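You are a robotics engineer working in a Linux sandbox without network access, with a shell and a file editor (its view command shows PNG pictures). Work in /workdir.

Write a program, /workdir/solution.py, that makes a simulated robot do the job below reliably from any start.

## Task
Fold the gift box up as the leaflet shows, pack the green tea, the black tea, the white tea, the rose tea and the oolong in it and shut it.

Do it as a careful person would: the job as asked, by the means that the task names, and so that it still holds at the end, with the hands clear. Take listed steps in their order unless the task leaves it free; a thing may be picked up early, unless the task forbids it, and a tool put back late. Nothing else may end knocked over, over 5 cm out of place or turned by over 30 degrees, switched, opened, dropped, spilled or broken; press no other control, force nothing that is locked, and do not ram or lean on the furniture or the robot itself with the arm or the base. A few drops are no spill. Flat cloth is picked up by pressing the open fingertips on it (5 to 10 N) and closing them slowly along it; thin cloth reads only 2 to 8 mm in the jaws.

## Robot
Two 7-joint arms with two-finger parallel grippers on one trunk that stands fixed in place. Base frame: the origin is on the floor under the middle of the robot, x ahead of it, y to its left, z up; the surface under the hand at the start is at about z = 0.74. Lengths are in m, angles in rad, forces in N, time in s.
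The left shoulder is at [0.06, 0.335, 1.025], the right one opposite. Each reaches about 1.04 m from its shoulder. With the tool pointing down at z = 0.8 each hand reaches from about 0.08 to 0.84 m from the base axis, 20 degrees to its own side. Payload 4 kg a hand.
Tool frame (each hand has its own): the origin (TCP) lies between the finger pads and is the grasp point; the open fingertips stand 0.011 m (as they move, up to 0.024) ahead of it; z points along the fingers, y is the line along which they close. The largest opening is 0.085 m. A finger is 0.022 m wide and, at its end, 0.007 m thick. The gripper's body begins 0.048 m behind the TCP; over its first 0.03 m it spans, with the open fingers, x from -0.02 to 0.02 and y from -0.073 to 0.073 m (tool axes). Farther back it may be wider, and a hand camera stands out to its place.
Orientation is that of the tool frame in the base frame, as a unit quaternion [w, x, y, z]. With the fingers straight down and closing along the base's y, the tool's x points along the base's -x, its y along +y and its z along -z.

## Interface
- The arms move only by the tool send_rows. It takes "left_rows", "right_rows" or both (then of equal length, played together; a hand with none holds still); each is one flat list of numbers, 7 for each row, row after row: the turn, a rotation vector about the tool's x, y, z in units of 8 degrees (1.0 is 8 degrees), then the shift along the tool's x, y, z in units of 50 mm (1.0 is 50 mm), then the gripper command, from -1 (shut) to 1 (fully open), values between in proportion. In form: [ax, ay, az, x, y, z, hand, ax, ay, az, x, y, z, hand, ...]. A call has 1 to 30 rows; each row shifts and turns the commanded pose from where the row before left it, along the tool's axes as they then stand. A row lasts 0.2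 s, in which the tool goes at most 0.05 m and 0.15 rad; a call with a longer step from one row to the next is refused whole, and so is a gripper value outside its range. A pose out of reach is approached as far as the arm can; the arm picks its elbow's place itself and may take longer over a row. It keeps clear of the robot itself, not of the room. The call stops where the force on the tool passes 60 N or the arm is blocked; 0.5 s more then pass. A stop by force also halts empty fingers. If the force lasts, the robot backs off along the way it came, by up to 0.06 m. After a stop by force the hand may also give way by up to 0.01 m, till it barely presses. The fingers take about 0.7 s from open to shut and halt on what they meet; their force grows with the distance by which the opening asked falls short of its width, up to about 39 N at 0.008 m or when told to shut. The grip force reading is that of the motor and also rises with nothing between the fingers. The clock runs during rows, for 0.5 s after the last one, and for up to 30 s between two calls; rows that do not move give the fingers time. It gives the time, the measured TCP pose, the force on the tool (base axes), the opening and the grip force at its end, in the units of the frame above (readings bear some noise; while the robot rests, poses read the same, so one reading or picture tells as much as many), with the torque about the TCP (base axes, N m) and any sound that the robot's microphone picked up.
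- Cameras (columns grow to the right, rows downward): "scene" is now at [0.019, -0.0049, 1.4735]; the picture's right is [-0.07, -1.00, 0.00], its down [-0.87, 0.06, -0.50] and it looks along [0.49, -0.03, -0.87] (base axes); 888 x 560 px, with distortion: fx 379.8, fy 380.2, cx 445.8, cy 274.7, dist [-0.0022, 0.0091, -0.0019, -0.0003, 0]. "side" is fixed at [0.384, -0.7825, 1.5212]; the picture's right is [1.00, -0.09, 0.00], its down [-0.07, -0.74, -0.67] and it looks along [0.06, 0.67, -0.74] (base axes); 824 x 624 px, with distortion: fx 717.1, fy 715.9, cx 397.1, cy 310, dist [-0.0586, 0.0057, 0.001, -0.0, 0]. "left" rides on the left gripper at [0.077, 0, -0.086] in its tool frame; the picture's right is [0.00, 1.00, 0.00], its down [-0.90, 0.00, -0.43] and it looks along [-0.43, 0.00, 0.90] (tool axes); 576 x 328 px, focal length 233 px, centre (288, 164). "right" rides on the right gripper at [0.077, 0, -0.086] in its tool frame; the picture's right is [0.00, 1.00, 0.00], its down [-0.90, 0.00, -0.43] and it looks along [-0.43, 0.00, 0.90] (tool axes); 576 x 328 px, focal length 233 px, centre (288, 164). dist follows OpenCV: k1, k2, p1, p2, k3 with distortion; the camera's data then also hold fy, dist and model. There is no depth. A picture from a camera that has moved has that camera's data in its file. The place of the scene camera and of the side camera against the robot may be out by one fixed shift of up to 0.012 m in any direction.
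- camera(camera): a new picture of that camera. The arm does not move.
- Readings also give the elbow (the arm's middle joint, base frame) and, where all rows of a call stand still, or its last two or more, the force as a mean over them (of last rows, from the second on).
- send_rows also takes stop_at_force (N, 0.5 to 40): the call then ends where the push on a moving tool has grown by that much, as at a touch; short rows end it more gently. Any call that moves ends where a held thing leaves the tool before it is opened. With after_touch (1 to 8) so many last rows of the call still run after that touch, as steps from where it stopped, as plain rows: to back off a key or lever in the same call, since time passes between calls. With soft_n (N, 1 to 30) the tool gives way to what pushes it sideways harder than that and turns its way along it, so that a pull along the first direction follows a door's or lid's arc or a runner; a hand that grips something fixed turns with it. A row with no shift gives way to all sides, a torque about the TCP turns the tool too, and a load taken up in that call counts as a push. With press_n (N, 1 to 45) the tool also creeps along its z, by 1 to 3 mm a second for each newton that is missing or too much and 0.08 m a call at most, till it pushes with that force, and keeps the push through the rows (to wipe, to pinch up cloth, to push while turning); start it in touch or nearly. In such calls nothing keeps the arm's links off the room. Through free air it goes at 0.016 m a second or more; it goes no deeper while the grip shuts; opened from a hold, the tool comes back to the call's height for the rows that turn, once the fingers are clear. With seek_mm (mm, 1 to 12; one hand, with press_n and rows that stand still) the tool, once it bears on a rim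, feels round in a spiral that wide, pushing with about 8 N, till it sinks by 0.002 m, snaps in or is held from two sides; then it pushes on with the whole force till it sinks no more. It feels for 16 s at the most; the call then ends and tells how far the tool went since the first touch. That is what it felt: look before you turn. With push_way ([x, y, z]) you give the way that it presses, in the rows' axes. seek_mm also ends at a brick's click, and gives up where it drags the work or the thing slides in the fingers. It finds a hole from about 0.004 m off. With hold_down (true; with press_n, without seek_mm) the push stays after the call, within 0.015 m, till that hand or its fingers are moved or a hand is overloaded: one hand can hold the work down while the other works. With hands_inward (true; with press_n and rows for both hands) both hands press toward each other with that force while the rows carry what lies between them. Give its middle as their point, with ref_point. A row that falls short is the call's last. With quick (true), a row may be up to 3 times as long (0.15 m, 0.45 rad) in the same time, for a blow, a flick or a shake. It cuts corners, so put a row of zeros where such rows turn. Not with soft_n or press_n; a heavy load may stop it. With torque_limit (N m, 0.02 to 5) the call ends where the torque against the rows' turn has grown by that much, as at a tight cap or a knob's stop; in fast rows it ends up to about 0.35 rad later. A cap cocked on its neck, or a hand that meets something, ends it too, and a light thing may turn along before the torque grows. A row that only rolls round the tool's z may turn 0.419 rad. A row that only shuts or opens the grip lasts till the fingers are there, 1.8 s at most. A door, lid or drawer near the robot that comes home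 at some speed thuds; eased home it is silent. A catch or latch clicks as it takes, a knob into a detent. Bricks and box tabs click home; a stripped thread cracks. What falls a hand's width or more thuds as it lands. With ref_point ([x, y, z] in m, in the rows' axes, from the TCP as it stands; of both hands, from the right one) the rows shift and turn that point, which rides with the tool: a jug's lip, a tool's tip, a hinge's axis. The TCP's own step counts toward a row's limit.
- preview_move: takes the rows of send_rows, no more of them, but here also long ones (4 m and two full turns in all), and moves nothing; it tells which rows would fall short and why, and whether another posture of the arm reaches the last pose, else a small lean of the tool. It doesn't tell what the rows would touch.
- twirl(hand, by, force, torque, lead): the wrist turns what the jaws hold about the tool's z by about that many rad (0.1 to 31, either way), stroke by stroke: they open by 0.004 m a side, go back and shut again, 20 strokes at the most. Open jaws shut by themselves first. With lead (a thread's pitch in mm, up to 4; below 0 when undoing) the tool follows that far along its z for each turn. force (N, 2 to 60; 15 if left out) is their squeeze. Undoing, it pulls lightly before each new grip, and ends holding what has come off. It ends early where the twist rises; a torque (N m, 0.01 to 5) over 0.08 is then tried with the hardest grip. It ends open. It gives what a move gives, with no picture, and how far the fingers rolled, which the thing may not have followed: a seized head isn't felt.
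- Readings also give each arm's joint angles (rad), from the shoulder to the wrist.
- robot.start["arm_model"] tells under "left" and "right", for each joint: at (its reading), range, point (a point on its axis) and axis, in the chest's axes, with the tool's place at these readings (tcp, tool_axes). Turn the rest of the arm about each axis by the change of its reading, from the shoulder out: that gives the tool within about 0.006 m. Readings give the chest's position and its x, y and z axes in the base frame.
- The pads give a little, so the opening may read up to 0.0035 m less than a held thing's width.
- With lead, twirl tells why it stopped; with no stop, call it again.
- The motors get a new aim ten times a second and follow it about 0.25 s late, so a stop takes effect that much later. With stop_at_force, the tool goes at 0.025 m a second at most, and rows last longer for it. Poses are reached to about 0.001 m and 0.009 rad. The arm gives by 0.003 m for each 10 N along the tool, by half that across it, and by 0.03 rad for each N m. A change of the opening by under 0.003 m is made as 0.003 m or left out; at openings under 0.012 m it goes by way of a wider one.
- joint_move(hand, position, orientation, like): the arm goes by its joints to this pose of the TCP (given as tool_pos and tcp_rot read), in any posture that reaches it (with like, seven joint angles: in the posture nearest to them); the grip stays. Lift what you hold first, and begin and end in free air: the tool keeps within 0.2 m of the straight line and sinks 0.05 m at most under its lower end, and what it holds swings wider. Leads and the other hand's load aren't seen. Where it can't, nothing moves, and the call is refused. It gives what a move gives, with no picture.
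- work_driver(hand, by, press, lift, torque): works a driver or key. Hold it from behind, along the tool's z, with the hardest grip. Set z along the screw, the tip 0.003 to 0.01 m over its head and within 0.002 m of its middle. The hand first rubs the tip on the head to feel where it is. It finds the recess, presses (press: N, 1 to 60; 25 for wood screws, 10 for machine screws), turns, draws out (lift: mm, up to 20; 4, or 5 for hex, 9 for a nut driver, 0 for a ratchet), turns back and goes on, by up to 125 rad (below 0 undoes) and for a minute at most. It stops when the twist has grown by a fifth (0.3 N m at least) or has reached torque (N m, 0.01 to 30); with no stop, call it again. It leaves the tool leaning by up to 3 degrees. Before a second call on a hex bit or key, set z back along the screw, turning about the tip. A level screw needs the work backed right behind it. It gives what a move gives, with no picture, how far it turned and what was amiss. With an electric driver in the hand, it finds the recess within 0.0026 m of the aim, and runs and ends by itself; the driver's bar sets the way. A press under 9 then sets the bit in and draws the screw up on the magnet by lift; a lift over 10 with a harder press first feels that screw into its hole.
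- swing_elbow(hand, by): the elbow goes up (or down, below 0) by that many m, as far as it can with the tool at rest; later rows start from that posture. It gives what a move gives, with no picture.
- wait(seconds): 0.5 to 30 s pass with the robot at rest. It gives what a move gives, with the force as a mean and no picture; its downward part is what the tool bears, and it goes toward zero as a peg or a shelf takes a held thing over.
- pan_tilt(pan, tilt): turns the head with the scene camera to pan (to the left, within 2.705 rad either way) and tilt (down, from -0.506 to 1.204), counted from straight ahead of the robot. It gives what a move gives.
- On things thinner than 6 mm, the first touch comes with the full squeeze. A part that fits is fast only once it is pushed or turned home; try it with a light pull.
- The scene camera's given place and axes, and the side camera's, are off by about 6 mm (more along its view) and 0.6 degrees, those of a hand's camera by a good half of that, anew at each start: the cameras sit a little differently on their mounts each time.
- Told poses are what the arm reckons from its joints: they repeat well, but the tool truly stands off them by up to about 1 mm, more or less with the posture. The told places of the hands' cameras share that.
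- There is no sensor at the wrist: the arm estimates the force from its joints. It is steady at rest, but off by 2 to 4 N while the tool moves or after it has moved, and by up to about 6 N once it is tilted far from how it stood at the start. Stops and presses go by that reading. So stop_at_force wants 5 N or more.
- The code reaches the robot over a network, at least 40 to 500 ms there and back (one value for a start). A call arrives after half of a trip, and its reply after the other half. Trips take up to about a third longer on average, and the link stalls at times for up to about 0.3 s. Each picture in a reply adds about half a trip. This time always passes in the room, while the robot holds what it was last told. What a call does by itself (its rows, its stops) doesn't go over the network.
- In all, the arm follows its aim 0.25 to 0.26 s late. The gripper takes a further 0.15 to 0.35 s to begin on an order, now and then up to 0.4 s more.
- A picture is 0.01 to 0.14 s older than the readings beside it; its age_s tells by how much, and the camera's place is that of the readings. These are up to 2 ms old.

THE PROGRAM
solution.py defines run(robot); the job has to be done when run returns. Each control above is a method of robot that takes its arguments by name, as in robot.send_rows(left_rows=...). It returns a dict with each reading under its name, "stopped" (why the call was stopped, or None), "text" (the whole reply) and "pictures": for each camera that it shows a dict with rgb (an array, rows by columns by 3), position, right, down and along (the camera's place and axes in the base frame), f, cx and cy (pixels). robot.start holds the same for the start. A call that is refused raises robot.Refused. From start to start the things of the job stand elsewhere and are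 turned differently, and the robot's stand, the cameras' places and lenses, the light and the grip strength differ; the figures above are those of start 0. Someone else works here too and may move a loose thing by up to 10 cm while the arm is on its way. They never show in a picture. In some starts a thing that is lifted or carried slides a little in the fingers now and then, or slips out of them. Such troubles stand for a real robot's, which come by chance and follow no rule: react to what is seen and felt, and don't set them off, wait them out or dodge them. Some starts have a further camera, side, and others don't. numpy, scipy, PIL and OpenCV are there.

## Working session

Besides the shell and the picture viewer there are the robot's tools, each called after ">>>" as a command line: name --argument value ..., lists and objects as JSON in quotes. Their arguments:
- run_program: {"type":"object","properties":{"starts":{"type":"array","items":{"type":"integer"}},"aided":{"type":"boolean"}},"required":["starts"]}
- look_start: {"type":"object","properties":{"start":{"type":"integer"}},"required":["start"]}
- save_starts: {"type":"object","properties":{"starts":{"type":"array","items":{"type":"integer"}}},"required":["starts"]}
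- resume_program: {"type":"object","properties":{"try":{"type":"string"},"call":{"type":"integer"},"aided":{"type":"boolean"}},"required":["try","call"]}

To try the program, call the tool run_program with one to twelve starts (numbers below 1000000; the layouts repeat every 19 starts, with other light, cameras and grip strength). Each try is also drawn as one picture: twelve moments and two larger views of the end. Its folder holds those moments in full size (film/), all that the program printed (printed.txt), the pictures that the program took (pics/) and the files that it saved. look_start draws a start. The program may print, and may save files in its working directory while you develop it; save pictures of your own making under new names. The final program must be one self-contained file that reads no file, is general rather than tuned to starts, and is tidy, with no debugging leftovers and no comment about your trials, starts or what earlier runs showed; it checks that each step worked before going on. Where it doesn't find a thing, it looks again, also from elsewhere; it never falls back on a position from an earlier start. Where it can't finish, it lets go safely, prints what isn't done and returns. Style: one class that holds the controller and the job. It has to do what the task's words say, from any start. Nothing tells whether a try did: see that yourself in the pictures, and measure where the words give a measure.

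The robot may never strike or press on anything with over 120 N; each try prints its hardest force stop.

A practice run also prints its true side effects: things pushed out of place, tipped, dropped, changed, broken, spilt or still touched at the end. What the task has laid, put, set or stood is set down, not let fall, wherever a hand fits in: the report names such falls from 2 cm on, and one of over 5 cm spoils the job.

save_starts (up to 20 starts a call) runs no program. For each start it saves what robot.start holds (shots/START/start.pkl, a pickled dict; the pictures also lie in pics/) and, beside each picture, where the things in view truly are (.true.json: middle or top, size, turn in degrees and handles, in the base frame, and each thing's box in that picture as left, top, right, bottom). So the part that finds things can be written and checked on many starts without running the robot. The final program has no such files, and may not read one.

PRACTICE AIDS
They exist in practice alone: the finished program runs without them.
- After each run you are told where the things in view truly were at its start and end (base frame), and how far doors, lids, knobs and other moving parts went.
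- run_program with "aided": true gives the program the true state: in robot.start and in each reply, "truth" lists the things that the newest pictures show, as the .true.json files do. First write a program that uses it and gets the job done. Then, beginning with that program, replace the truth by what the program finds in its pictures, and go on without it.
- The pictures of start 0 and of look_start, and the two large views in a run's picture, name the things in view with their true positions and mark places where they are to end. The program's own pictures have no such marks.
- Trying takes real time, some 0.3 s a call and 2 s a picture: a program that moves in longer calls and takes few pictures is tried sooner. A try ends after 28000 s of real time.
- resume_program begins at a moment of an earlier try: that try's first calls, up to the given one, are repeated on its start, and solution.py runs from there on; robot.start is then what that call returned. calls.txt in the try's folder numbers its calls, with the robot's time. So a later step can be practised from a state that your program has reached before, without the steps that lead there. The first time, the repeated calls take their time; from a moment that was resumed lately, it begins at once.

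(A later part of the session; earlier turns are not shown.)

```bash
cd /workdir && sed -n 330,780p solution.py
```

```text
    def rim_points(self, state):
        """Points along the panels' edges, with the outward normals of edge and inner face."""
        rots, shifts = (part[self.rim.panel] for part in self.panel_frames(state))
        return (np.einsum("nij,nj->ni", rots, self.rim.point) + shifts,
                np.einsum("nij,nj->ni", rots, self.rim.normal), rots[:, :, 2])

    # ------------------------------------------------------------------ seeing

    def take(self, camera):
        return self.view_of(camera, self.robot.camera(camera=camera)["pictures"][camera])

    @staticmethod
    def view_of(camera, picture):
        """A picture with what is worked out from it once: how red it is, and, at twice its size,
        how far each pixel speaks for or against a face of the card."""
        rgb = np.asarray(picture["rgb"], np.float32)
        excess = rgb[..., 0] - rgb[..., 1]
        red = excess / (rgb[..., 0] + rgb[..., 1] + 6)
        card = np.clip((cv2.resize(red, None, fx=2, fy=2) - 0.31) / 0.1, -1, 1)
        return SimpleNamespace(
            index=CAMERAS.index(camera), picture=picture, rgb=rgb, excess=excess, red=red, card=card,
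            origin=1000 * np.array(picture["position"]),
            axes=np.array([picture["right"], picture["down"], picture["along"]]))

    @staticmethod
    def project(view, points, state):
        mount = state[MOUNTS].reshape(-1, 6)[view.index]
        seen = ((points - view.origin) @ view.axes.T + mount[3:]) @ turn(mount[:3], 1).T
        depth = np.maximum(seen[..., 2], 20)
        x, y = seen[..., 0] / depth, seen[..., 1] / depth
        lens = view.picture
        if "dist" in lens:
            k1, k2, p1, p2, k3 = lens["dist"]
            r2 = x * x + y * y
            gain = 1 + r2 * (k1 + r2 * (k2 + r2 * k3))
            x, y = (x * gain + 2 * p1 * x * y + p2 * (r2 + 2 * x * x),
                    y * gain + 2 * p2 * x * y + p1 * (r2 + 2 * y * y))
        return np.stack([lens["f"] * x + lens["cx"], lens.get("fy", lens["f"]) * y + lens["cy"]], -1)

    @staticmethod
    def sample(image, pixels, outside=np.nan, how=cv2.INTER_LINEAR):
        return cv2.remap(image, pixels.astype(np.float32), None, how, borderValue=(outside,) * 3)

    def draw(self, view, state, frames):
        """Labels of the box as a camera would see it, at twice the picture's size: each face has
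        the number of its panel plus one."""
        def drawn(points):
            return np.round(16 * (2 * self.project(view, points, state) + 0.5)).astype(np.int32)

        rim, (rots, shifts) = self.rim, frames
        quads = np.einsum("nij,nkj->nki", rots[rim.edge_panel], rim.edge_quad) + shifts[rim.edge_panel, None]
        pixels = drawn(quads)
        sight = view.origin - quads[:, 0]
        facing = np.einsum("nij,nj,ni->n", rots[rim.edge_panel], rim.edge_normal, sight) > 0
        edges = [np.flatnonzero(rim.edge_panel == panel) for panel in range(len(PANELS))]
        centres = np.array([quads[own].mean((0, 1)) for own in edges])
        order = np.lexsort((-np.linalg.norm(centres - view.origin, axis=1), centres[:, 2] > TABLE + 5))
        labels = np.zeros(view.card.shape, np.uint8)
        for panel in order.tolist():
            own = edges[panel]
            for edge in own[facing[own]]:
                cv2.fillConvexPoly(labels, pixels[edge], CUT if rim.edge_cut[edge] else panel + 1, shift=4)
            corner = 3 if rots[panel][:, 2] @ sight[own[0]] > 0 else 0
            cv2.fillConvexPoly(labels, pixels[own, corner], panel + 1, shift=4)
            if panel == LID and not corner:
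                cv2.fillConvexPoly(labels, drawn(LID_PRINT @ rots[panel].T + shifts[panel]), CUT, shift=4)
        return labels

    def overlap(self, views, state):
        """How well the faces of the box cover what is red in the pictures, and nothing else."""
        frames, total = self.panel_frames(state), 0
        for view in views:
            faces = cv2.inRange(self.draw(view, state, frames), 1, CUT - 1)
            total += cv2.mean(view.card, faces)[0] * cv2.countNonZero(faces)
        return total

    def scan(self, views, state, name, values):
        """The state with one unknown set to the value that fits best."""
        trials = np.tile(state, (len(values) + 1, 1))
        trials[1:, UNKNOWNS.index(name)] = values
        return max(trials, key=lambda trial: self.overlap(views, trial))

    def find_edges(self, view, state, reach):
        """Where the red faces end in a picture, up to reach pixels from where they should."""
        points, normals, faces = self.rim_points(state)
        side = np.sign(((view.origin - points) * faces).sum(1))[:, None]
        points = points + HALF * side * faces
        pixels = self.project(view, points, state)
        along = self.project(view, points + np.cross(faces, normals), state) - pixels
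        out = along[:, ::-1] * (1, -1) / (np.linalg.norm(along, axis=1, keepdims=True) + 1e-9)
        out *= np.sign(((self.project(view, points + normals, state) - pixels) * out).sum(1))[:, None]

        def across_edge(steps):
            return pixels[:, None] + np.array(steps)[:, None] * out[:, None]

        labels = self.sample(self.draw(view, state, self.panel_frames(state)),
                             2 * across_edge([-1.5, 1.2, 2.5, 4]) + 0.5, 0, cv2.INTER_NEAREST)
        steps = np.arange(-reach - 2, reach + 2.1, 0.5)
        excess, red = (self.sample(image, across_edge(steps)) for image in (view.excess, view.red))
        due = ((labels[:, 0] == self.rim.panel + 1) & np.isin(labels[:, 1:], (0, CUT)).all(1)
               & np.isfinite(excess).all(1))
        drop = np.nan_to_num(excess[:, :-4] - excess[:, 4:])
        rows, steepest = np.arange(len(drop))[:, None], drop.argmax(1)[:, None]
        near = np.clip(steepest, 2, drop.shape[1] - 3) + np.arange(-2, 3)
        weight = np.maximum(drop[rows, near] - drop[rows, steepest] / 2, 1e-9)
        offset = (weight * steps[2:-2][near]).sum(1) / weight.sum(1)
        inner, outer = red[rows[:, 0], near[:, 0]], red[rows[:, 0], near[:, 4] + 4]
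        found = due & (near[:, 2] == steepest[:, 0]) & (inner > 0.27) & (inner - outer > 0.16)
        return SimpleNamespace(due=due.sum(), found=found, side=side[found], out=out[found],
                               pixels=(pixels + offset[:, None] * out)[found])

    def refine(self, views, state, spread, reaches=(6, 3, 2)):
        """Fit the outline of the box to the pictures; spread tells how far each unknown may be off.
        Gives the state and the share of the outline that the pictures bear out."""
        prior, free = state, np.flatnonzero(spread)
        for reach in reaches:
            seen = [self.find_edges(view, state, reach) for view in views]

            def misses(trial):
                points, _, faces = self.rim_points(trial)
                return np.concatenate([
                    ((self.project(view, (points[edges.found] + HALF * edges.side * faces[edges.found]), trial)
                      - edges.pixels) * edges.out).sum(1) for view, edges in zip(views, seen)])

            miss = misses(state)
            slopes = np.stack([misses(state + 1e-3 * np.eye(len(state))[k]) - miss for k in free], 1) / 1e-3
            change = np.zeros(len(free))
            for _ in range(6):
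                weight = 1 / (1 + ((miss + slopes @ change) / (reach / 4)) ** 2) ** 2
                change = -np.linalg.solve(
                    slopes.T @ (slopes * weight[:, None]) + np.diag(spread[free] ** -2.0),
                    slopes.T @ (weight * miss) + (state - prior)[free] / spread[free] ** 2)
            state = state.copy()
            state[free] += change
        return state, (np.abs(misses(state)) < 0.8).sum() / max(1, sum(edges.due for edges in seen))

    def top_view(self, view, corner, size, cell, height):
        """A picture redrawn as seen from above: rows go along x and columns along y from a corner."""
        x, y = (start + cell * np.arange(length // cell) for start, length in zip(corner, size))
        points = np.stack([*np.meshgrid(x, y, indexing="ij"), np.full((len(x), len(y)), TABLE + height)], -1)
        return self.sample(view.rgb, self.project(view, points, self.state()), 0)

    def find_blank(self, view):
        """State with the flat blank on the largest red patch of the table, or None."""
        corner, cell = np.array([100, -600]), 4
        rgb = self.top_view(view, corner, (850, 1200), cell, 2 * HALF)
        red = (rgb[..., 0] - rgb[..., 1] > 0.3 * (rgb[..., 0] + rgb[..., 1] + 6)).astype(np.uint8)
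        count, _, stats, centres = cv2.connectedComponentsWithStats(red)
        if count < 2 or stats[1:, 4].max() * cell ** 2 < 60000:
            return None
        centre = corner + cell * centres[1 + stats[1:, 4].argmax()][::-1]
        trials = np.tile(self.state(), (120, 1))
        trials[:, 2] = np.arange(-180, 180, 3)
        trials[:, :2] = centre - BLANK_MIDDLE * np.transpose(cos_sin(trials[:, 2]))
        return max(trials, key=lambda trial: self.overlap([view], trial))

    def find_table_edge(self, view):
        """x of the table's front edge, where its colour ends on both sides of the blank."""
        colour = np.log(self.top_view(view, (120, -480), (300, 960), 2, 0) + 4)
        step = np.linalg.norm(colour[4:] - colour[:-4], axis=2)
        rows = np.flatnonzero(np.median(step, axis=1) > 0.15)
        if not len(rows):
            raise RuntimeError("the table's edge is not in view")
        return 120 + 2 * rows[-1] + 2

    def find_teas(self, view, corner, size, cell, turn_step):
        """Poses of the teas in a window of the table: each is a bright label between two bands of its
        colour, with an edge on all four sides."""
        colour = np.log(self.top_view(view, corner, size, cell, TEA_HEIGHT + 1) + 8)
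        colour = np.dstack([colour[..., 1], colour[..., 0] - colour[..., 1], colour[..., 2] - colour[..., 1]])
        table = np.median(colour[colour[..., 1] < 0.5], axis=0)
        grid = cell * np.arange(-(32 // cell), 32 // cell + 1)
        x, y = np.meshgrid(grid, grid, indexing="ij")
        scores = []
        for yaw in range(0, 180, turn_step):
            c, s = cos_sin(yaw)

            def patch(u, v, du, dv):
                kernel = (np.clip((du - abs(c * x + s * y - u)) / cell + 0.5, 0, 1)
                          * np.clip((dv - abs(c * y - s * x - v)) / cell + 0.5, 0, 1))
                return (kernel / kernel.sum()).astype(np.float32)

            def mean(kernel):
                return cv2.filter2D(colour, -1, kernel / kernel.clip(0).sum())

            label = mean(patch(0, 0, 8, 16))
            bands = [mean(patch(u, -12, 3.5, 6) + patch(u, 12, 3.5, 6)) - label for u in (-17, 17)]
            rims = [patch(20 * k, 0, 2, 19) - patch(24 * k, 0, 2, 19) for k in (-1, 1)]
            rims += [patch(-16, 20 * k, 5, 2) + patch(16, 20 * k, 5, 2)
                     - patch(-16, 24 * k, 5, 2) - patch(16, 24 * k, 5, 2) for k in (-1, 1)]
            edges = np.array([np.linalg.norm(mean(rim), axis=2) for rim in rims])
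            edges = edges / (edges + 0.15)
            shape = (edges.min(0) + edges.mean(0) - 2 * np.clip(table[0] - 0.1 - label[..., 0], 0, 1)
                     - np.linalg.norm(label[..., 1:] - table[1:], axis=2))
            misses = [np.linalg.norm((bands - np.float32(tint)) * TINT_WEIGHT, axis=3).max(0)
                      for tint in TEAS.values()]
            scores.append(shape - 2 * np.maximum(misses, 0.12))
        places = corner + cell * np.indices(colour.shape[:2]).transpose(1, 2, 0)
        scores, found = np.array(scores), {}
        refuted = sum(np.linalg.norm(places - place, axis=2) < 20 for place in self.empty)
        depth = places[..., 0] - self.table_edge
        scores[:, :, (depth < 0) | (depth > 470) | (refuted > 1)] = -9
        for _ in TEAS:
            turns, kind, row, column = np.unravel_index(scores.argmax(), scores.shape)
            name = list(TEAS)[kind]
            if scores.max() > 0.72 - 0.7 * np.linalg.norm(TEAS[name] * TINT_WEIGHT):
                found[name] = np.array([*places[row, column], turns * turn_step], float)
                scores[:, :, np.linalg.norm(places - places[row, column], axis=2) < 36] = -9
            scores[:, kind] = -9
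        return found

    def fit_tea(self, view, tea):
        """The pose of a tea made exact by the edges of its top and of its label."""
        along, steps = np.linspace(-0.8, 0.8, 7), np.arange(-6, 6.1, 0.75)
        probes = np.array([[[(k * (du + side), a * dv, TEA_HEIGHT) for a in along] for side in (-1, 1)]
                           for du, dv in ((22, 22), (9, 19)) for k in (-1, 1)]
                          + [[[(a * du, k * (dv + side), TEA_HEIGHT) for a in along] for side in (-1, 1)]
                             for du, dv in ((22, 22), (9, 19)) for k in (-1, 1)])
        trials = [tea + (x, y, yaw) for x in steps for y in steps for yaw in range(-8, 9, 2)]
        points = np.array([placed(trial, probes.reshape(-1, 3)) for trial in trials])
        colour = np.log(self.sample(view.rgb, self.project(view, points, self.state()), 0) + 8)
        inner, outer = colour.reshape(len(trials), *probes.shape).mean(3).transpose(2, 0, 1, 3)
        return trials[np.sqrt(np.linalg.norm(inner - outer, axis=2)).sum(1).argmax()]

    # ------------------------------------------------------------------ looking

    def spread(self, place, panels=(), mounts=0):
        """How far each unknown may be off: the box's place, the panels just folded, the mounts."""
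        angles = [10 if name in panels else 1.5 if abs(angle) > 5 else 0.3 for name, angle in self.angle.items()]
        return np.concatenate([(place, place, place / 3), angles, mounts * MOUNT_PLAY])

    def view_from_above(self, hand, x, y, camera):
        """Picture of the table round a point, taken by a hand from as near over it as it gets."""
        place, rot = np.array([x, y, TABLE + 215]) + 30 * yawed(camera)[:, 0], hand_down(camera)
        while np.linalg.norm(place - WRIST * rot[:, 2] - SHOULDER[hand]) > REACH[1]:
            place[:2] += (SHOULDER[hand] - place)[:2] / 100
        self.approach({hand: (place, rot, OPEN, 1), OTHER[hand]: self.parked(OTHER[hand])})
        return self.take(hand)

    def fit_mounts(self, views):
        state = self.scan_pose([view for view in views if view.index], self.state(), 30)
        state, share = self.refine(views, state, self.spread(20, mounts=1), (16, 10, 6, 3, 2, 2))
        if share > 0.6:
            self.adopt(state)
        return share > 0.6

    def calibrate(self):
        """Look at the flat blank from several sides, to tell its place from how the cameras sit."""
        for _ in range(3):
            middle = placed(self.pose, (BLANK_MIDDLE, 0, 0))[:2]
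            views = [self.view_from_above(hand, *middle, 180 + SIGN[hand] * aside)
                     for hand in HANDS for aside in (10, 110)]
            self.park()
            if self.fit_mounts(views + [self.take(camera) for camera in CAMERAS]):
                return
            self.search_blank()
        raise RuntimeError("the blank does not look as it should")

    def search_blank(self):
        for pan in (0, 0.5, -0.5):
            self.robot.pan_tilt(pan=pan, tilt=HEAD_TILT)
            state = self.find_blank(self.take("scene"))
            if pan:
                self.robot.pan_tilt(pan=0, tilt=HEAD_TILT)
            if state is not None:
                return self.adopt(state)
        raise RuntimeError("the blank is not in view")

    def survey(self):
        self.park()
        self.search_blank()
        self.calibrate()
        view = self.take("scene")
        self.table_edge = self.find_table_edge(view)
        self.teas = self.teas_on_table(view)

    def teas_on_table(self, view):
        return self.find_teas(view, (self.table_edge - 30, -540), (530, 1080), 3, 15)

    def scan_pose(self, views, state, reach, count=21):
        for index, span in enumerate((reach, reach, reach / 3)):
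            state = self.scan(views, state, UNKNOWNS[index], state[index] + np.linspace(-span, span, count))
        return state

    def fit_box(self, views, expected):
        """Fit the box to pictures, given the angles that the panels just folded should have; it is
        sought in ever wider bounds till the pictures bear it out."""
        before, after = self.state(), self.state()
        after[[UNKNOWNS.index(name) for name in expected]] = list(expected.values())
        fits = []
        for reach in (0, 30, 150):
            for state in (after, before) if expected else (before,):
                for scale in (1, 1 / 3):
                    if reach:
                        state = self.scan_pose(views, state, reach * scale)
                    for name in expected:
                        state = self.scan(views, state, name, np.arange(-48, 135, 6))
                state, share = self.refine(views, state, self.spread(5, expected))
                fits.append((self.overlap(views, state), share, state))
            _, share, state = max(fits, key=lambda fit: fit[0])
            if share > 0.75:
                break
        self.adopt(state)
        return share

    def look(self, expected):
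        """Park the hands and see how the box and the teas stand; hidden teas keep their places."""
        self.park()
        views = [self.take(camera) for camera in CAMERAS]
        self.fit_box(views, expected)
        self.teas.update(self.teas_on_table(views[0]))

    def begin(self, goals):
        """Bring the hands to where their work begins, and see that the box is still in its place."""
        self.approach(goals)
        if self.doubted is not None and np.linalg.norm(self.pose - self.doubted) < 4:
            self.doubted = None     # a second look has borne this place out
            return
        views, state = [self.take(hand) for hand in goals], self.state()
        if (self.refine(views, state, self.spread(2))[1] < 0.25
                or self.overlap(views, self.scan_pose(views, state, 72, 19)) > 1.01 * self.overlap(views, state)):
            self.doubted = self.pose
            raise LookupError("the box seems to have moved")

    def sight_tea(self, hand, name, frame):
        """The frame of a grip, put right by what the hand sees just over the tea."""
        view = self.take(hand)
        for tea in self.find_teas(view, np.subtract(frame[:2], 75), (150, 150), 2, 10).values():
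            if np.linalg.norm(tea[:2] - frame[:2]) < 15:
                tea = self.fit_tea(view, tea)
                return (*tea[:2], frame[2] + wrapped(tea[2] - frame[2], 90))
        self.empty.append(self.teas.pop(name)[:2])
        raise LookupError(f"the {name} is no longer there")

    def search_tea(self, name):
        """Look for a hidden tea with one hand after the other over the box and on both sides of it."""
        for hand, x, y in (("left", *self.pose[:2]), ("right", *self.pose[:2]), ("left", 400, 250),
                           ("right", 400, -300), ("left", 600, 200), ("right", 600, -250)):
            view = self.view_from_above(hand, x, y, 180 + 90 * SIGN[hand])
            found = {**self.teas_on_table(self.take("scene")),
                     **self.find_teas(view, (x - 200, y - 200), (400, 400), 2, 15)}
            if name in found:
                self.teas[name] = found[name]
                return self.park()
        raise RuntimeError(f"the {name} is nowhere to be seen")

    # ------------------------------------------------------------------ folding

    def crease(self, u, v, outward, camera):
        """Makers of waypoints in the upright plane across a crease that lies on the table: out is
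        the distance beyond the crease, and tilt leans the hand's top outward."""
        normal = yawed(outward)[:, 0]

        def spot(out, up):
            return np.array([u, v, up]) + out * normal

        def rot(tilt):
            return hand_down(camera, tilt, outward)

        def pad(out, up, tilt, opening=OPEN, rows=1):
            offset = (0, np.sign(rot(tilt)[:, 1] @ normal) * opening / 2, 0)
            return self.at(spot(out, up), rot(tilt), opening, rows, offset)

        def tip(out, up, tilt, rows=1):
            return self.at(spot(out, up), rot(tilt), 0, rows)

        def ball(angle, radius, tilt, depth=0, rows=1):
            centre = spot(*on_panel(angle, radius, HALF + TIP_RADIUS - depth))
            return self.ball_at(centre, rot(tilt), rows)

        return SimpleNamespace(pad=pad, tip=tip, ball=ball)

    def catch_edge(self, hand, crease, width, preload):
        """Set the outer finger of the open jaws on the table and its pad against a panel's edge."""
        self.go(hand, crease.pad(width + 7, 5, 5, rows=2), crease.pad(width + 7, -2, 5, rows=2),
                crease.pad(width - preload, -2, 5, rows=3), step=30)

    def fold_over(self, hand, panel, u, v, width, top, preload):
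        """Fold a side or a wing so far inward that it springs back to upright."""
        side, holder = SIGN[hand], OTHER[hand]
        crease = self.crease(u, side * v, 90 * side, 180)
        hold = (u, -25 * side if "wing" in panel else -5 * side)
        lean = hand_down(180, 28, -90 * side)
        flat = self.angle[panel] < 22
        self.begin({holder: self.at((*hold, 70), lean),
                    hand: crease.pad(width + 7, 60, 5) if flat else crease.tip(width + 14, 60, 30)})
        self.hold_down(holder, *hold, lean, 42, (0, 7 * side))
        if flat:
            self.catch_edge(hand, crease, width, preload)
            self.go(hand, *(crease.pad(*on_panel(a, width - preload * min(1, (100 - a) / 60)), 5 + a / 4)
                            for a in np.linspace(10, 76, 7)))
            self.go(hand, crease.pad(width + 5, 24, 25), crease.pad(width + 12, 42, 30),
                    crease.tip(width + 14, 42, 30, 4))
        lever = 0.7 * width
        self.go(hand, crease.tip(width + 10, 3, 30, 2), crease.tip(width - 2, 3, 30))
        self.go(hand, *(crease.ball(a, lever, 30, 2.8) for a in np.linspace(45, top, 8)),
                crease.ball(top, lever, 30, 2.8, rows=20))
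        self.go(hand, *(crease.ball(a, lever, 30) for a in np.linspace(top - 15, 65, 5)),
                crease.tip(30, 65, 10))

    def fold_side(self, hand, attempt):
        self.fold_over(hand, hand + " side", 0, 91.5, 43, 158, 14 + 2 * attempt)

    def fold_wing(self, hand, attempt):
        self.fold_over(hand, hand + " wing", 212, 86.6, 34.4, 156 + 6 * attempt, 17 + 2 * attempt)

    def fold_ears(self, hand, attempt):
        """Sweep both ears of a side inward and pinch each back against the side, so that it
        springs to square; then set the side upright."""
        side, holder = SIGN[hand], OTHER[hand]
        lean, down = hand_down(180, 28, -90 * side), hand_down()
        ends = [end for end, name in ((-1, " front ear"), (1, " back ear"))
                if not self.ear_is_in(hand + name)]

        def jaws(end, u, v, z, opening=40, rows=1):
            point = (end * (78.3 + u), side * (v + opening / 2), z)
            return self.at(point, down, opening, rows)

        self.begin({holder: self.at((0, -5 * side, 70), lean),
                    hand: jaws(ends[0] if ends else 1, 36, 145, 60)})
        self.hold_down(holder, 0, -5 * side, lean, 25)
        pinch = 14 - attempt
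        for end in ends:
            self.go(hand, jaws(end, 36, 145, 60))
            self.go(hand, *(jaws(end, *point) for point in (
                (36, 145, 22), (37, 120, 22), (38, 100, 9), (36, 75, 9), (28, 66, 9), (-22, 66, 12))), step=20)
            self.go(hand, *(jaws(end, -22, 92 - gap, 14, gap, rows)
                            for gap, rows in ((30, 2), (20, 2), (pinch, 14))))
            self.go(hand, jaws(end, -22, 66, 14, rows=3), jaws(end, 5, 66, 20), jaws(end, 22, 66, 22),
                    jaws(end, 22, 66, 60), step=20)
        tilted = hand_down(180, 15, 90 * side)
        self.go(hand, *(self.at((0, side * v, z), tilted, rows=rows) for v, z, rows in (
            (120, 62, 1), (120, 30, 1), (95, 30, 3), (95, 30, 2), (120, 30, 1), (120, 62, 1))))

    def on_front(self, angles, radius, v, rot, depth=0, rows=1):
        """Waypoint with the shut fingertips on the outer face of the inner wall, given the angles
        of the front wall, the wall top and the inner wall."""
        point = np.array([-81.5, HALF])
        for total, length in zip(np.cumsum(angles), (43, 6.7, radius)):
            c, s = cos_sin(total)
            point += length * np.array([-c, s])
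        point -= (HALF + TIP_RADIUS - depth) * np.array([s, c])
        return self.ball_at((point[0], v, point[1]), rot, rows)

    def crease_front(self, attempt):
        """Bend the inner wall up while the front wall lies flat, so that it stands as a hook."""
        lean = hand_down(270, 35, 0)
        crease = self.crease(-124.5, 0, 180, 90)
        width, preload = 46.5, 9 + 2 * attempt
        self.begin({"left": self.at((0, 0, 65), lean), "right": crease.pad(width + 7, 60, 5)})
        self.hold_down("left", 0, 0, lean, 38, (-5, 0))
```

```bash
cd /workdir && sed -n 780,1275p solution.py
```

```text
        self.hold_down("left", 0, 0, lean, 38, (-5, 0))
        self.catch_edge("right", crease, width, preload)
        self.go("right", *(crease.pad(*on_panel(a, width - preload), min(5, 10 - a / 4))
                           for a in (10, 20, 30, 40, 50, 55)))
        self.go("right", crease.pad(width + 5, 22, 10), crease.pad(width + 18, 30, 20),
                crease.tip(width + 20, 34, 20, 4))
        self.go("left", self.at((0, 0, 30), lean), self.at((-102, 0, 70), lean))
        self.hold_down("left", -102, 0, lean, 30)

        def rot(bend):
            return hand_down(90, 27 + 0.11 * bend, 180)

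        def push(bend, depth, rows):
            return self.on_front((0, bend, 15), 35.5 - bend / 10, 0, rot(bend), depth, rows)

        self.go("right", self.ball_at((-185, 0, 9), hand_down(90, 20, 180)),
                self.ball_at((-165, 0, 9), rot(10), 2))
        self.go("right", *(push(bend, 3.9, 2) for bend in (25, 45, 65, 85, 100)), push(100, 3.9, 3))
        self.go("right", *(push(bend, 0, 1) for bend in (80, 60, 35)), crease.tip(55, 20, 22),
                crease.tip(60, 70, 20))
        self.go("left", self.at((-102, 0, 30), lean), self.at((-60, 0, 70), lean))

    def roll_front(self, attempt):
        """Raise the front wall with the right hand and roll the inner wall over the ears with the
        left; then the right pinches the two walls together and the left presses the tabs home."""
        lean, roller, presser = hand_down(270, 35, 0), hand_down(270, 40, 0), hand_down(180, 45, 90)
        crease = self.crease(-81.5, -30, 180, 90)
        self.begin({"left": self.at((0, 10, 65), lean), "right": crease.pad(92, 70, 25)})
        self.hold_down("left", 15, 0, lean, 30, (-3, 0))
        raised = self.angle["front wall"]
        if raised < 20:
            self.go("right", crease.pad(86, 35, 33, rows=2), crease.pad(68, 14, 33, rows=2),
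                    crease.pad(56, 4.5, 33, rows=2), crease.pad(50, 3.3, 33, rows=2),
                    crease.pad(45, 1.5, 33, rows=2), crease.pad(40, 1, 33, rows=2))
            if np.linalg.norm(self.measured("right")[0] - self.aim["right"][0]) > 16:
                raise RuntimeError("the finger does not get under the front wall")
        else:
            out, up = on_panel(raised - 15, 39)
            self.go("right", crease.pad(out + 40, up + 40, 36), crease.pad(out + 12, up, 36, rows=2))
        self.go("right", *(crease.pad(*on_panel(a, radius), 33 + 0.12 * a, rows=3) for a, radius in (
            (12, 39), (25, 38), (40, 37), (55, 36), (70, 36), (87, 36)) if a > raised - 15))

        def outer(*stages):
            for stage in stages:
                self.go("right", crease.pad(*stage))

        def press(z, rows=1):
            return self.ball_at((-78, 72, z + TIP_RADIUS), presser, rows)

        outer((0.5, 36, 45, 40, 6), (0.5, 36, 35, 37, 2), (0.5, 36, 25, 36, 2), (0.5, 35, 14, 35, 2))
        self.go("left", self.at((5, 15, 50), lean), self.on_front((87, 88, 15), 28, 15, roller, -14),
                self.on_front((87, 88, 15), 28, 15, roller, 4.4, 3))
        outer((1, 35, 5, 55, 3))
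        for bend, depth in ((30, 3.3), (45, 3.9), (58, 4.4)):
            self.go("left", self.on_front((90, 92, bend), 28, 15, roller, depth, 2))
        outer((3, 35, 0, 50, 2), (3, 4.5, 0, 50, 4), (2, 4.5, 0, 36, 2), (1.5, 4.5, 0, 28, 2), (1.5, 5, 0, 24, 2))
        self.go("left", self.ball_at((-30, 15, 35), roller, 2), self.ball_at((-15, 25, 70), lean),
                self.ball_at((0, 100, 75), presser), press(62))
        self.clicks = 0
        outer((1.5, 6, 0, 20, 2))
        self.pinch_front(crease)
        outer((1.5, 3, 0, 5, 3))
        self.go("left", press(54))
        for z in (39, 34, 30):
            self.go("left", press(z, 4))
            for gap in (10, 5):     # easing the pinch lets the inner wall slip down
                if self.clicks < 2:
                    outer((1.5, 3, 0, gap, 5))
            if self.clicks >= 2:
                break
        self.locked = self.clicks >= 2
        outer((3, 3, 0, 14, 4))
        self.go("left", press(40, 2))
        outer((30, 6, 0, 75, 5), (30, 65, 0, 75, 2))
        self.go("left", press(70, 3))

    def pinch_front(self, crease):
        """Squeeze the inner wall against the front wall low down, again and again till its tabs have
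        scraped over the floor to their slots."""
        place, rot, _, _ = crease.pad(1.5, 7, 0, 9.5)
        for _ in range(6):
            self.go("right", (place, rot, 0, 10))
            if self.opening("right") < 11.5:
                return
            self.go("right", (place, rot, self.opening("right") + 4, 3))
        raise RuntimeError("the inner wall does not come down")

    def lock_front(self, attempt):
        """Pinch a front wall together whose tabs have not clicked, and press it home."""
        crease = self.crease(-81.5, -30, 180, 90)
        self.begin({"right": crease.pad(12, 70, 0, 50)})
        self.go("right", crease.pad(12, 5, 0, 50), crease.pad(3, 5, 0, 36, 3), step=20)
        self.pinch_front(crease)
        self.go("right", crease.pad(9, 7, 0, 24, 4), crease.pad(9, 70, 0, 24))
        self.press_front(attempt)

    def press_front(self, attempt):
        """Press on the top of the front wall, and feel that it has gone all the way down."""
        down = hand_down()
        self.begin({"right": self.at((-78, 0, 70), down)})
        self.go("right", self.at((-78, 0, 52), down), self.at((-78, 0, 32 - 4 * attempt), down, rows=8))
        self.locked = self.measured("right")[0][2] - finger_length(0) < TABLE + 47.5
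        self.go("right", self.at((-78, 0, 70), down, rows=2))

    def drag_tray(self):
        """Take the front wall in the right hand and slide the tray to its place."""
        down = hand_down(90)
        self.begin({"right": self.at((-78, 0, 70), down, 40)})
        self.go("right", self.at((-78, 0, 25), down, 40), self.at((-78, 0, 25), down, 7, 5), step=25)
        self.pose, self.locked = self.place.copy(), False
        self.go("right", self.at((-78, 0, 25), down, 7, 4), step=20)
        self.go("right", self.at((-78, 0, 25), down, 40, 4), self.at((-78, 0, 80), down, 40))

    def fold_flap(self, attempt):
        """Fold the lid's flap in only so far that it stays springy: its spring holds the lid shut."""
        lean = hand_down(180, 25, 180)
        crease = self.crease(278, 0, 0, 90)
        width, preload = 33, 17 + 2 * attempt
        self.begin({"left": self.at((160, 0, 70), lean), "right": crease.pad(width + 8, 70, 5)})
        self.hold_down("left", 160, 0, lean, 42, (7, 0))
        self.catch_edge("right", crease, width + 1, preload + 1)
        self.go("right", *(crease.pad(*on_panel(a, width - preload * min(1, (130 - a) / 90)), 5)
                           for a in np.linspace(10, 76, 7)))
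        self.go("right", *(crease.pad(*on_panel(a, width - 6), 5, rows=rows)
                           for a, rows in ((90, 1), (105, 1), (120, 1), (120, 15))))
        self.go("right", crease.pad(15, 24, 5), crease.pad(32, 24, 5), crease.pad(32, 70, 5))

    def raise_back(self, attempt):
        """Hold the tray by its front wall and swing the back wall up by the lid's flap."""
        grip, lean = np.array([-78, 48, 27.0]), hand_down(270, 40, 90)
        back = -lean[:, 2]

        def by_flap(wall, pull, opening=0, up=0, out=0, rows=1):
            c, s = cos_sin(wall)
            crease = np.array([81.5, 0, HALF]) + (196.5 + pull) * np.array([c, 0, s])
            tilt = turn((0, 1, 0), -0.48 * wall)
            return self.at(crease + tilt @ (out, 0, 12 + up), tilt @ hand_down(90), opening, rows)

        start = max(0, self.angle["back wall"] + 0.78 * self.angle["lid"])
        self.begin({"left": self.at(grip + 70 * back, lean, 30), "right": by_flap(start, 0, 50, 90, 7)})
        self.go("left", self.at(grip, lean, 30), self.at(grip, lean, 7, 4), step=30)
        self.place[0] = PACK_X
        self.pose, self.locked = self.place.copy(), False
        self.move({"left": [self.at(grip, lean, 7, 4)], "right": [by_flap(start, 0, 50, 60, 7, 4)]}, step=20)
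        self.go("right", by_flap(start, 0, 50, out=7), by_flap(start, 0, rows=5), step=30)
        self.go("right", *(by_flap(wall, 4) for wall in (start, *range(10, 91, 10), 98, 107) if wall >= start))
        self.go("right", self.still("right", 3))
        self.go("right", *(by_flap(wall, 2) for wall in range(95, 54, -10)), by_flap(48, 1),
                by_flap(48, 1, 40, rows=4), by_flap(48, 1, 40, 50))
        self.go("left", self.at(grip, lean, 20, 4), self.at(grip + 110 * back, lean, 20))

    def shut_lid(self, attempt):
        """Draw the lid down with the rear finger of the open right hand while the front finger
        tucks the flap in; the left hand keeps the tray from sliding, first in front, then behind."""
        front_rot = turn((1, 0, 0), -25) @ hand_down(180, 26, 180)
        round_rot, back_rot = hand_down(180, 10, 90), hand_down(180, 35, 90)
        stop = np.array([-83.5, 10, 22]) + 11 * front_rot[:, 0]

        def on_lid(wall, lid, distance):
            c, s = cos_sin(wall + lid)
            return (np.array([81.5, 0]) + on_panel(wall, 43, 0)
                    + distance * np.array([c, s]) + HALF * np.array([s, -c]))

        def rear(point, tilt, opening, rows=1):
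            return self.at((point[0], -15, point[1]), hand_down(90, tilt, 180), opening, rows,
                           offset=(0, opening / 2, 0))

        def behind_lid(wall, lid, gap=0, up=0):
            point = on_lid(wall, lid, 154.5) - (0, 24) if wall + lid < 92 else on_lid(wall, lid, 130)
            return rear(point + (gap, up), 0, 66)

        def clamp(ajar, flap, press, rows):
            out, up = on_panel(flap, 20)
            out += 153.5 - 129
            return rear(on_lid(90, 90 - ajar, 129 - press), np.degrees(np.arctan2(up, out)) - ajar,
                        np.hypot(out, up), rows)

        wall, lid = self.angle["back wall"], self.angle["lid"] + 2
        high = behind_lid(wall, lid, 18, 70)
        self.approach({"right": (high[0] + (0, -190, 0), *high[1:])})
        self.begin({"left": self.at(stop + (-10, 0, 60), front_rot), "right": high})
        self.move({"left": [self.at(stop + (-6, 0, 0), front_rot), self.at(stop, front_rot)],
                   "right": [behind_lid(wall, lid, 18)]})
        self.go("right", *(behind_lid(a, lid) for a in np.linspace(wall, max(wall, 80), 6)))
        self.go("right", *(behind_lid(90, max(a, lid - 5)) for a in (5, 12, 20, 28, 36)))
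        self.go("right", *(rear(on_lid(90, max(a, lid - 5), 131), 0, 58) for a in (44, 52, 60)))
        self.go("left", self.at(stop + (-15, 10, 4), front_rot),
                self.at((-125, 60, 30), turn((1, 0, 0), -15) @ hand_down(180, 12, 180)),
                self.at((-110, 140, 50), round_rot))
        self.move({"right": [rear(on_lid(90, 68, 131), 0, 58, 3)],
                   "left": [self.at((105, 150, 70), round_rot)]})
        self.go("left", self.at((105, -10, 70), back_rot), self.at((103, -10, 26), back_rot),
                self.at((94, -10, 26), back_rot, rows=2))
        self.go("right", rear(on_lid(90, 73, 129), 8, 58, 2), clamp(17, 45, 0, 3))
        self.move({"right": [clamp(17, a, 4.5 * (a - 60) / 43, 2) for a in (60, 75, 90, 103)],
                   "left": [self.at((89.5, -10, 26), back_rot, rows=8)]})
        self.go("right", *(clamp(ajar, 103, 4.5, 2) for ajar in (14, 11, 9)))
        for ajar in (7, 5, 3, 1, 0):
            point = on_lid(90, 90 - ajar, 126.8 - 0.2 * ajar)
            self.move({"right": [rear(point, np.degrees(np.arcsin((point[1] - 48.5) / 31)), 31, 2)],
                       "left": [self.at((94 - 0.75 * max(ajar - 3, 0), -10, 26), back_rot, rows=2)]})
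        self.go("right", self.still("right", 3), rear((-45, 60), 0, 31, 4), rear((-45, 110), 0, 31))
        self.go("left", self.at((110, -10, 26), back_rot, rows=3), self.at((110, 60, 110), back_rot))

    # ------------------------------------------------------------------ teas

    def in_box_frame(self, tea, pose=None):
        """(u, v) of a tea's pose, seen from the box or from another pose."""
        return seen_from(self.pose if pose is None else pose, (*tea[:2], TABLE))[:2]

    def in_the_way(self, tea, path, margin=0):
        """Whether a tea lies where the blank and the hands beside it pass on a path."""
        places = [self.in_box_frame(tea, pose) for pose in path]
        return any(-220 - margin < u < 360 + margin and abs(v) < 195 + margin for u, v in places)

    def is_packed(self, name):
        if name not in self.teas:
            return False
        tea = self.teas[name]
        return (np.linalg.norm(self.in_box_frame(tea) - SLOTS, axis=1).min() < 12
                and abs(wrapped(tea[2] - self.pose[2], 90)) < 20)

    def reaches(self, hand, waypoint):
        wrist = waypoint[0] - WRIST * waypoint[1][:, 2]
        return REACH[0] < np.linalg.norm(wrist - SHOULDER[hand]) < REACH[1]

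    def on_tea(self, frame, tilt, lift, opening, rows=1):
        """Waypoint with the jaws round a tea that is lifted so far off the table; the frame's yaw
        is the azimuth of the hand's camera."""
        place, rot, _, _ = self.at((0, 0, 7 + lift), hand_down(0, tilt), TEA_WIDTH, frame=frame)
        return place, rot, opening, rows

    def choose_grip(self, hand, name):
        """(frame, tilt, opening) of the grip on a tea that leaves the hand the most room."""
        x, y, yaw = self.teas[name]
        things = [self.rim_points(self.state())[0]]
        things += [placed(tea, TEA_RIM) for other, tea in self.teas.items() if other != name]
        things = np.vstack(things)
        grips = []
        for quarter in range(-1, 3):
            azimuth = 180 + 90 * SIGN[hand] * (1 + quarter) + wrapped(yaw, 90)
            if SIGN[hand] * (azimuth - 180) < -10:
                continue
            for tilt in (0, 12, -12, 22, -22):
                frame = (x, y, azimuth)
                if not all(self.reaches(hand, self.on_tea(frame, tilt, lift, 0)) for lift in (0, 70)):
                    continue
                place, rot, _, _ = self.on_tea(frame, tilt, 0, 0)
                side, gap, ahead = ((things - place) @ rot).T
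                height = finger_length(TEA_WIDTH) - ahead
                for opening in (64, 54):
                    room = np.max([
                        side - np.interp(height, (38, 45, 100, 105), (11, 14, 20, 99)),
                        -side - np.interp(height, (38, 45, 100, 105), (11, 14, 20, 56)),
                        abs(gap) - np.interp(height, (0, 35, 42), (opening / 2 + 8, opening / 2 + 13, 75)),
                        -4 * height], axis=0).min()
                    score = min(room, 10) - abs(quarter) - abs(tilt) / 8 - (64 - opening) / 4
                    grips.append((score, frame, tilt, opening))
        if not grips:
            raise RuntimeError(f"the {name} is out of reach")
        return max(grips, key=lambda grip: grip[0])[1:]

    def holds_tea(self, hand):
        return self.opening(hand) < TEA_WIDTH + 4 and self.reply[hand + "_grip_force"] > 8

    def move_tea(self, hand, name, route):
        """Pick a tea up and set it down; route gives its (frame, lift) on the way and at the end
        from the frame in which it is gripped."""
        frame, tilt, opening = self.choose_grip(hand, name)
        self.approach({hand: self.on_tea(frame, tilt, 120, opening)})
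        for lift in (65, 19):
            self.go(hand, self.on_tea(frame, tilt, lift, opening, 2), step=25)
            frame = self.sight_tea(hand, name, frame)
        floor = 2 * HALF * self.is_inside(frame)
        grip = TEA_WIDTH - 4
        self.go(hand, self.on_tea(frame, tilt, 19, opening), self.on_tea(frame, tilt, floor, opening, 2),
                self.on_tea(frame, tilt, floor, grip, 5))
        if not self.holds_tea(hand):
            raise RuntimeError(f"the jaws have missed the {name}")
        *way, (goal, floor) = route(frame)
        self.carrying = True
        del self.teas[name]
        self.go(hand, *(self.on_tea(spot, tilt, lift, grip) for spot, lift in way), step=30)
        self.go(hand, self.on_tea(goal, tilt, floor + 6, grip), self.on_tea(goal, tilt, floor - 0.3, grip, 2),
                step=15)
        self.carrying = False
        self.go(hand, self.on_tea(goal, tilt, floor, 51, 4), self.on_tea(goal, tilt, 70, 51), step=25)

    def is_inside(self, tea):
        u, v = self.in_box_frame(tea)
        return abs(u) < 80 and abs(v) < 90

    def set_aside(self, name, path):
        """Carry a tea to the nearest free place that is out of the way."""
        tea = self.teas[name]
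        others = [other[:2] for key, other in self.teas.items() if key != name]
        spots = [np.array([x, y], float) for x in range(int(self.table_edge) + 70, 660, 15)
                 for y in range(-450, 451, 15)]
        hand = "left" if self.in_box_frame(tea)[1] > 0 else "right"
        spots = [spot for spot in spots if not self.in_the_way(spot, path, 20)
                 and self.in_box_frame(spot, path[-1])[1] * SIGN[hand] > 0
                 and np.linalg.norm(spot - SHOULDER[hand][:2]) > 310
                 and all(np.linalg.norm(spot - other) > 85 for other in others)]
        if not spots:
            raise RuntimeError(f"there is no free place for the {name}")
        spot = min(spots, key=lambda spot: np.linalg.norm(spot - tea[:2]))

        def route(frame):
            goal = (*spot, frame[2])
            lift = 51 if self.is_inside(frame) else 24
            return [(frame, lift), (goal, lift), (goal, 0)]

        self.move_tea(hand, name, route)
        self.teas[name] = np.array([*spot, tea[2]])

    def pack_tea(self, name, attempt):
        """Carry a tea round to the box's side, low over its wall and down into a free slot."""
        if name not in self.teas:
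            self.search_tea(name)
            if self.is_packed(name):
                return
        tea = self.teas[name]
        v = self.in_box_frame(tea)[1]
        hand = "left" if v > 0 else "right"
        others = [self.in_box_frame(other) for key, other in self.teas.items() if key != name]
        free = [slot for slot in SLOTS if all(np.abs(other - slot).max() > 46 for other in others)]
        if not free:
            raise RuntimeError(f"there is no free place in the box for the {name}")
        slot = max(free, key=lambda slot: slot[1] * SIGN[hand])

        def spot(u, v):
            return (*placed(self.pose, (u, v, 0))[:2], self.pose[2] + 180 + 90 * SIGN[hand])

        def route(frame):
            if self.is_inside(frame):
                way = [(frame, 26), (spot(*slot), 26)]
            else:
                lift = 24 if abs(v) > 150 else 51
                way = [(frame, lift), ((*spot(slot[0], 180 * SIGN[hand])[:2], frame[2]), lift),
                       (spot(slot[0], 180 * SIGN[hand]), lift), (spot(slot[0], 140 * SIGN[hand]), 51),
                       (spot(*slot), 51)]
            return way + [(spot(*slot), 2 * HALF)]

        self.move_tea(hand, name, route)

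    # ------------------------------------------------------------------ placing the blank

    def slide_path(self):
        """Poses that lead the blank to its place without its reaching farther back than it has to."""
        corners = [(u, v, 0) for _, outline in PANELS.values() for u, v in outline]
        path = np.linspace(self.pose, self.place, 9)
        back = np.array([placed(pose, corners)[:, 0].max() for pose in path])
        path[:, 0] -= np.maximum(0, back - max(back[0], back[-1]))
        return path

    def slide_blank(self, path):
        """Hold the flat blank lightly by its edges between a pad of each hand, and slide it along
        the path as far as they reach."""
        def pad(hand, grip, pose, gap, z, rows=1):
            side = SIGN[hand]
            return self.at((grip[0], side * (grip[1] + gap), z), hand_down(0, 14, 90 * side), 30, rows,
                           (0, -15 * side, 0), pose)

        def reach(grip):
            within = [all(self.reaches(hand, pad(hand, grip, pose, 9, z)) for hand in HANDS for z in (0, 50))
                      for pose in path]
            return (within + [False]).index(False)

        def both(stages, step):
            self.move({hand: [pad(hand, grip, *stage) for stage in stages] for hand in HANDS}, step)

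        grip = max(EDGE_GRIPS, key=reach) if max(self.angle.values()) < 8 else WING_GRIP
        path = path[:reach(grip)]
        if len(path) < 2:
            raise RuntimeError("the blank is out of reach")
        self.begin({hand: pad(hand, grip, path[0], 9, 50) for hand in HANDS})
        both([(path[0], 9, 5), (path[0], 9, -1.5, 2), (path[0], -4, -1.5, 3)], 25)
        self.pose = path[-1].copy()
        both([(pose, -4, -1.5) for pose in path[1:]], 15)
        both([(path[-1], 8, -1.5, 3), (path[-1], 8, 50)], 25)

    # ------------------------------------------------------------------ the job

    def ear_is_in(self, name):
        return self.angle[name] > 84

    def is_in_place(self):
        return (np.abs(self.pose - self.place + (4, 0, 0)) < (12, 9, 5)).all()

    def is_shut(self):
        return self.angle["back wall"] + self.angle["lid"] > 176

    def clear_way(self, path):
        """Set aside the teas that are in the way of the folding; tells whether there were any."""
        if self.angle["back wall"] > 30:
            return False
        names = [name for name, tea in self.teas.items() if self.in_the_way(tea, path)]
        for name in sorted(names, key=lambda name: -abs(self.in_box_frame(self.teas[name])[1])):
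            self.set_aside(name, path)
            self.park()
        return bool(names)

    def put_in_place(self, attempt):
        path = self.slide_path()
        if self.clear_way(path):
            return
        if self.angle["front wall"] > 80:
            self.drag_tray()
        else:
            self.slide_blank(path)

    def step(self, what, done, act, expected, tries=3):
        """Repeat an action till a look shows its result, with the box in its place and no tea in
        the way; expected holds the angles that the action should give."""
        attempt = 0
        for _ in range(tries + 7):
            if done() or attempt == tries:
                break
            folded = {}
            try:
                if not self.is_in_place():
                    self.put_in_place(attempt)
                elif not self.clear_way([self.pose]):
                    folded = expected
                    act(attempt)
            except LookupError as trouble:
                print(f"{what}: {trouble}")
                folded = {}
            except (RuntimeError, self.robot.Refused) as trouble:
                print(f"{what}: {trouble}")
                self.back_off()
            attempt += folded is expected
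            self.look(folded)
        if not done():
            raise RuntimeError(f"could not {what}")

    def lay_out(self):
        """Find the things, and slide the blank to where both hands reach all its panels."""
        self.survey()
        self.place[0] = np.clip(self.table_edge + 162, 412, 460)
        self.step("slide the blank into place", self.is_in_place, self.put_in_place, {})
        self.calibrate()

    def fold_tray(self):
        angle = self.angle
        for hand in ("right", "left"):
            self.step(f"fold the {hand} side up", lambda: angle[hand + " side"] > 72,
                      lambda attempt: self.fold_side(hand, attempt),
                      {hand + " side": 88, hand + " front ear": -20, hand + " back ear": -20})
        for hand in HANDS:
            ears = (hand + " front ear", hand + " back ear")
            self.step(f"fold the {hand} ears in", lambda: all(map(self.ear_is_in, ears)),
                      lambda attempt: self.fold_ears(hand, attempt), dict.fromkeys((hand + " side", *ears), 90))
        front = ("front wall", "wall top", "inner wall")
        self.step("bend the inner wall", lambda: angle["wall top"] + angle["inner wall"] > 45, self.crease_front,
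                  dict(zip(front, (0, 25, 35))))
        self.step("roll the inner wall over", lambda: angle["front wall"] > 80, self.roll_front,
                  dict.fromkeys(front, 90))
        angle.update({"wall top": 90, "inner wall": 90})
        self.step("lock the front wall", lambda: self.locked, self.lock_front, {})

    def fold_lid(self):
        angle = self.angle
        for hand in ("right", "left"):
            self.step(f"fold the {hand} wing in", lambda: angle[hand + " wing"] > 80,
                      lambda attempt: self.fold_wing(hand, attempt), {hand + " wing": 87})
        self.place[0] = FLAP_X
        self.step("fold the flap in", lambda: angle["flap"] > 48, self.fold_flap, {"flap": 60}, 4)
        self.step("raise the back wall", lambda: angle["back wall"] > 30, self.raise_back,
                  {"back wall": 41, "lid": 6, "flap": 60})
        self.place[0] = PACK_X
        self.step("press the front wall home", lambda: self.locked, self.press_front, {})

    def pack(self):
        for name in TEAS:
            self.step(f"pack the {name}", lambda: self.is_packed(name),
                      lambda attempt: self.pack_tea(name, attempt), {}, 5)

    def shut(self):
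        self.step("shut the lid", self.is_shut, self.shut_lid, {"back wall": 88, "lid": 92, "flap": 90})

    def run(self):
        stages = {"laying the blank out": self.lay_out, "folding the tray": self.fold_tray,
                  "folding the lid": self.fold_lid, "packing the teas": self.pack, "shutting the box": self.shut}
        for index, stage in enumerate(stages.values()):
            try:
                stage()
            except (RuntimeError, self.robot.Refused) as trouble:
                print(f"Stopped: {trouble}. Not done: {', '.join(list(stages)[index:])}.")
                self.back_off()
                return
        print("The box is folded, packed and shut.")


def run(robot):
    GiftBoxJob(robot).run()
```

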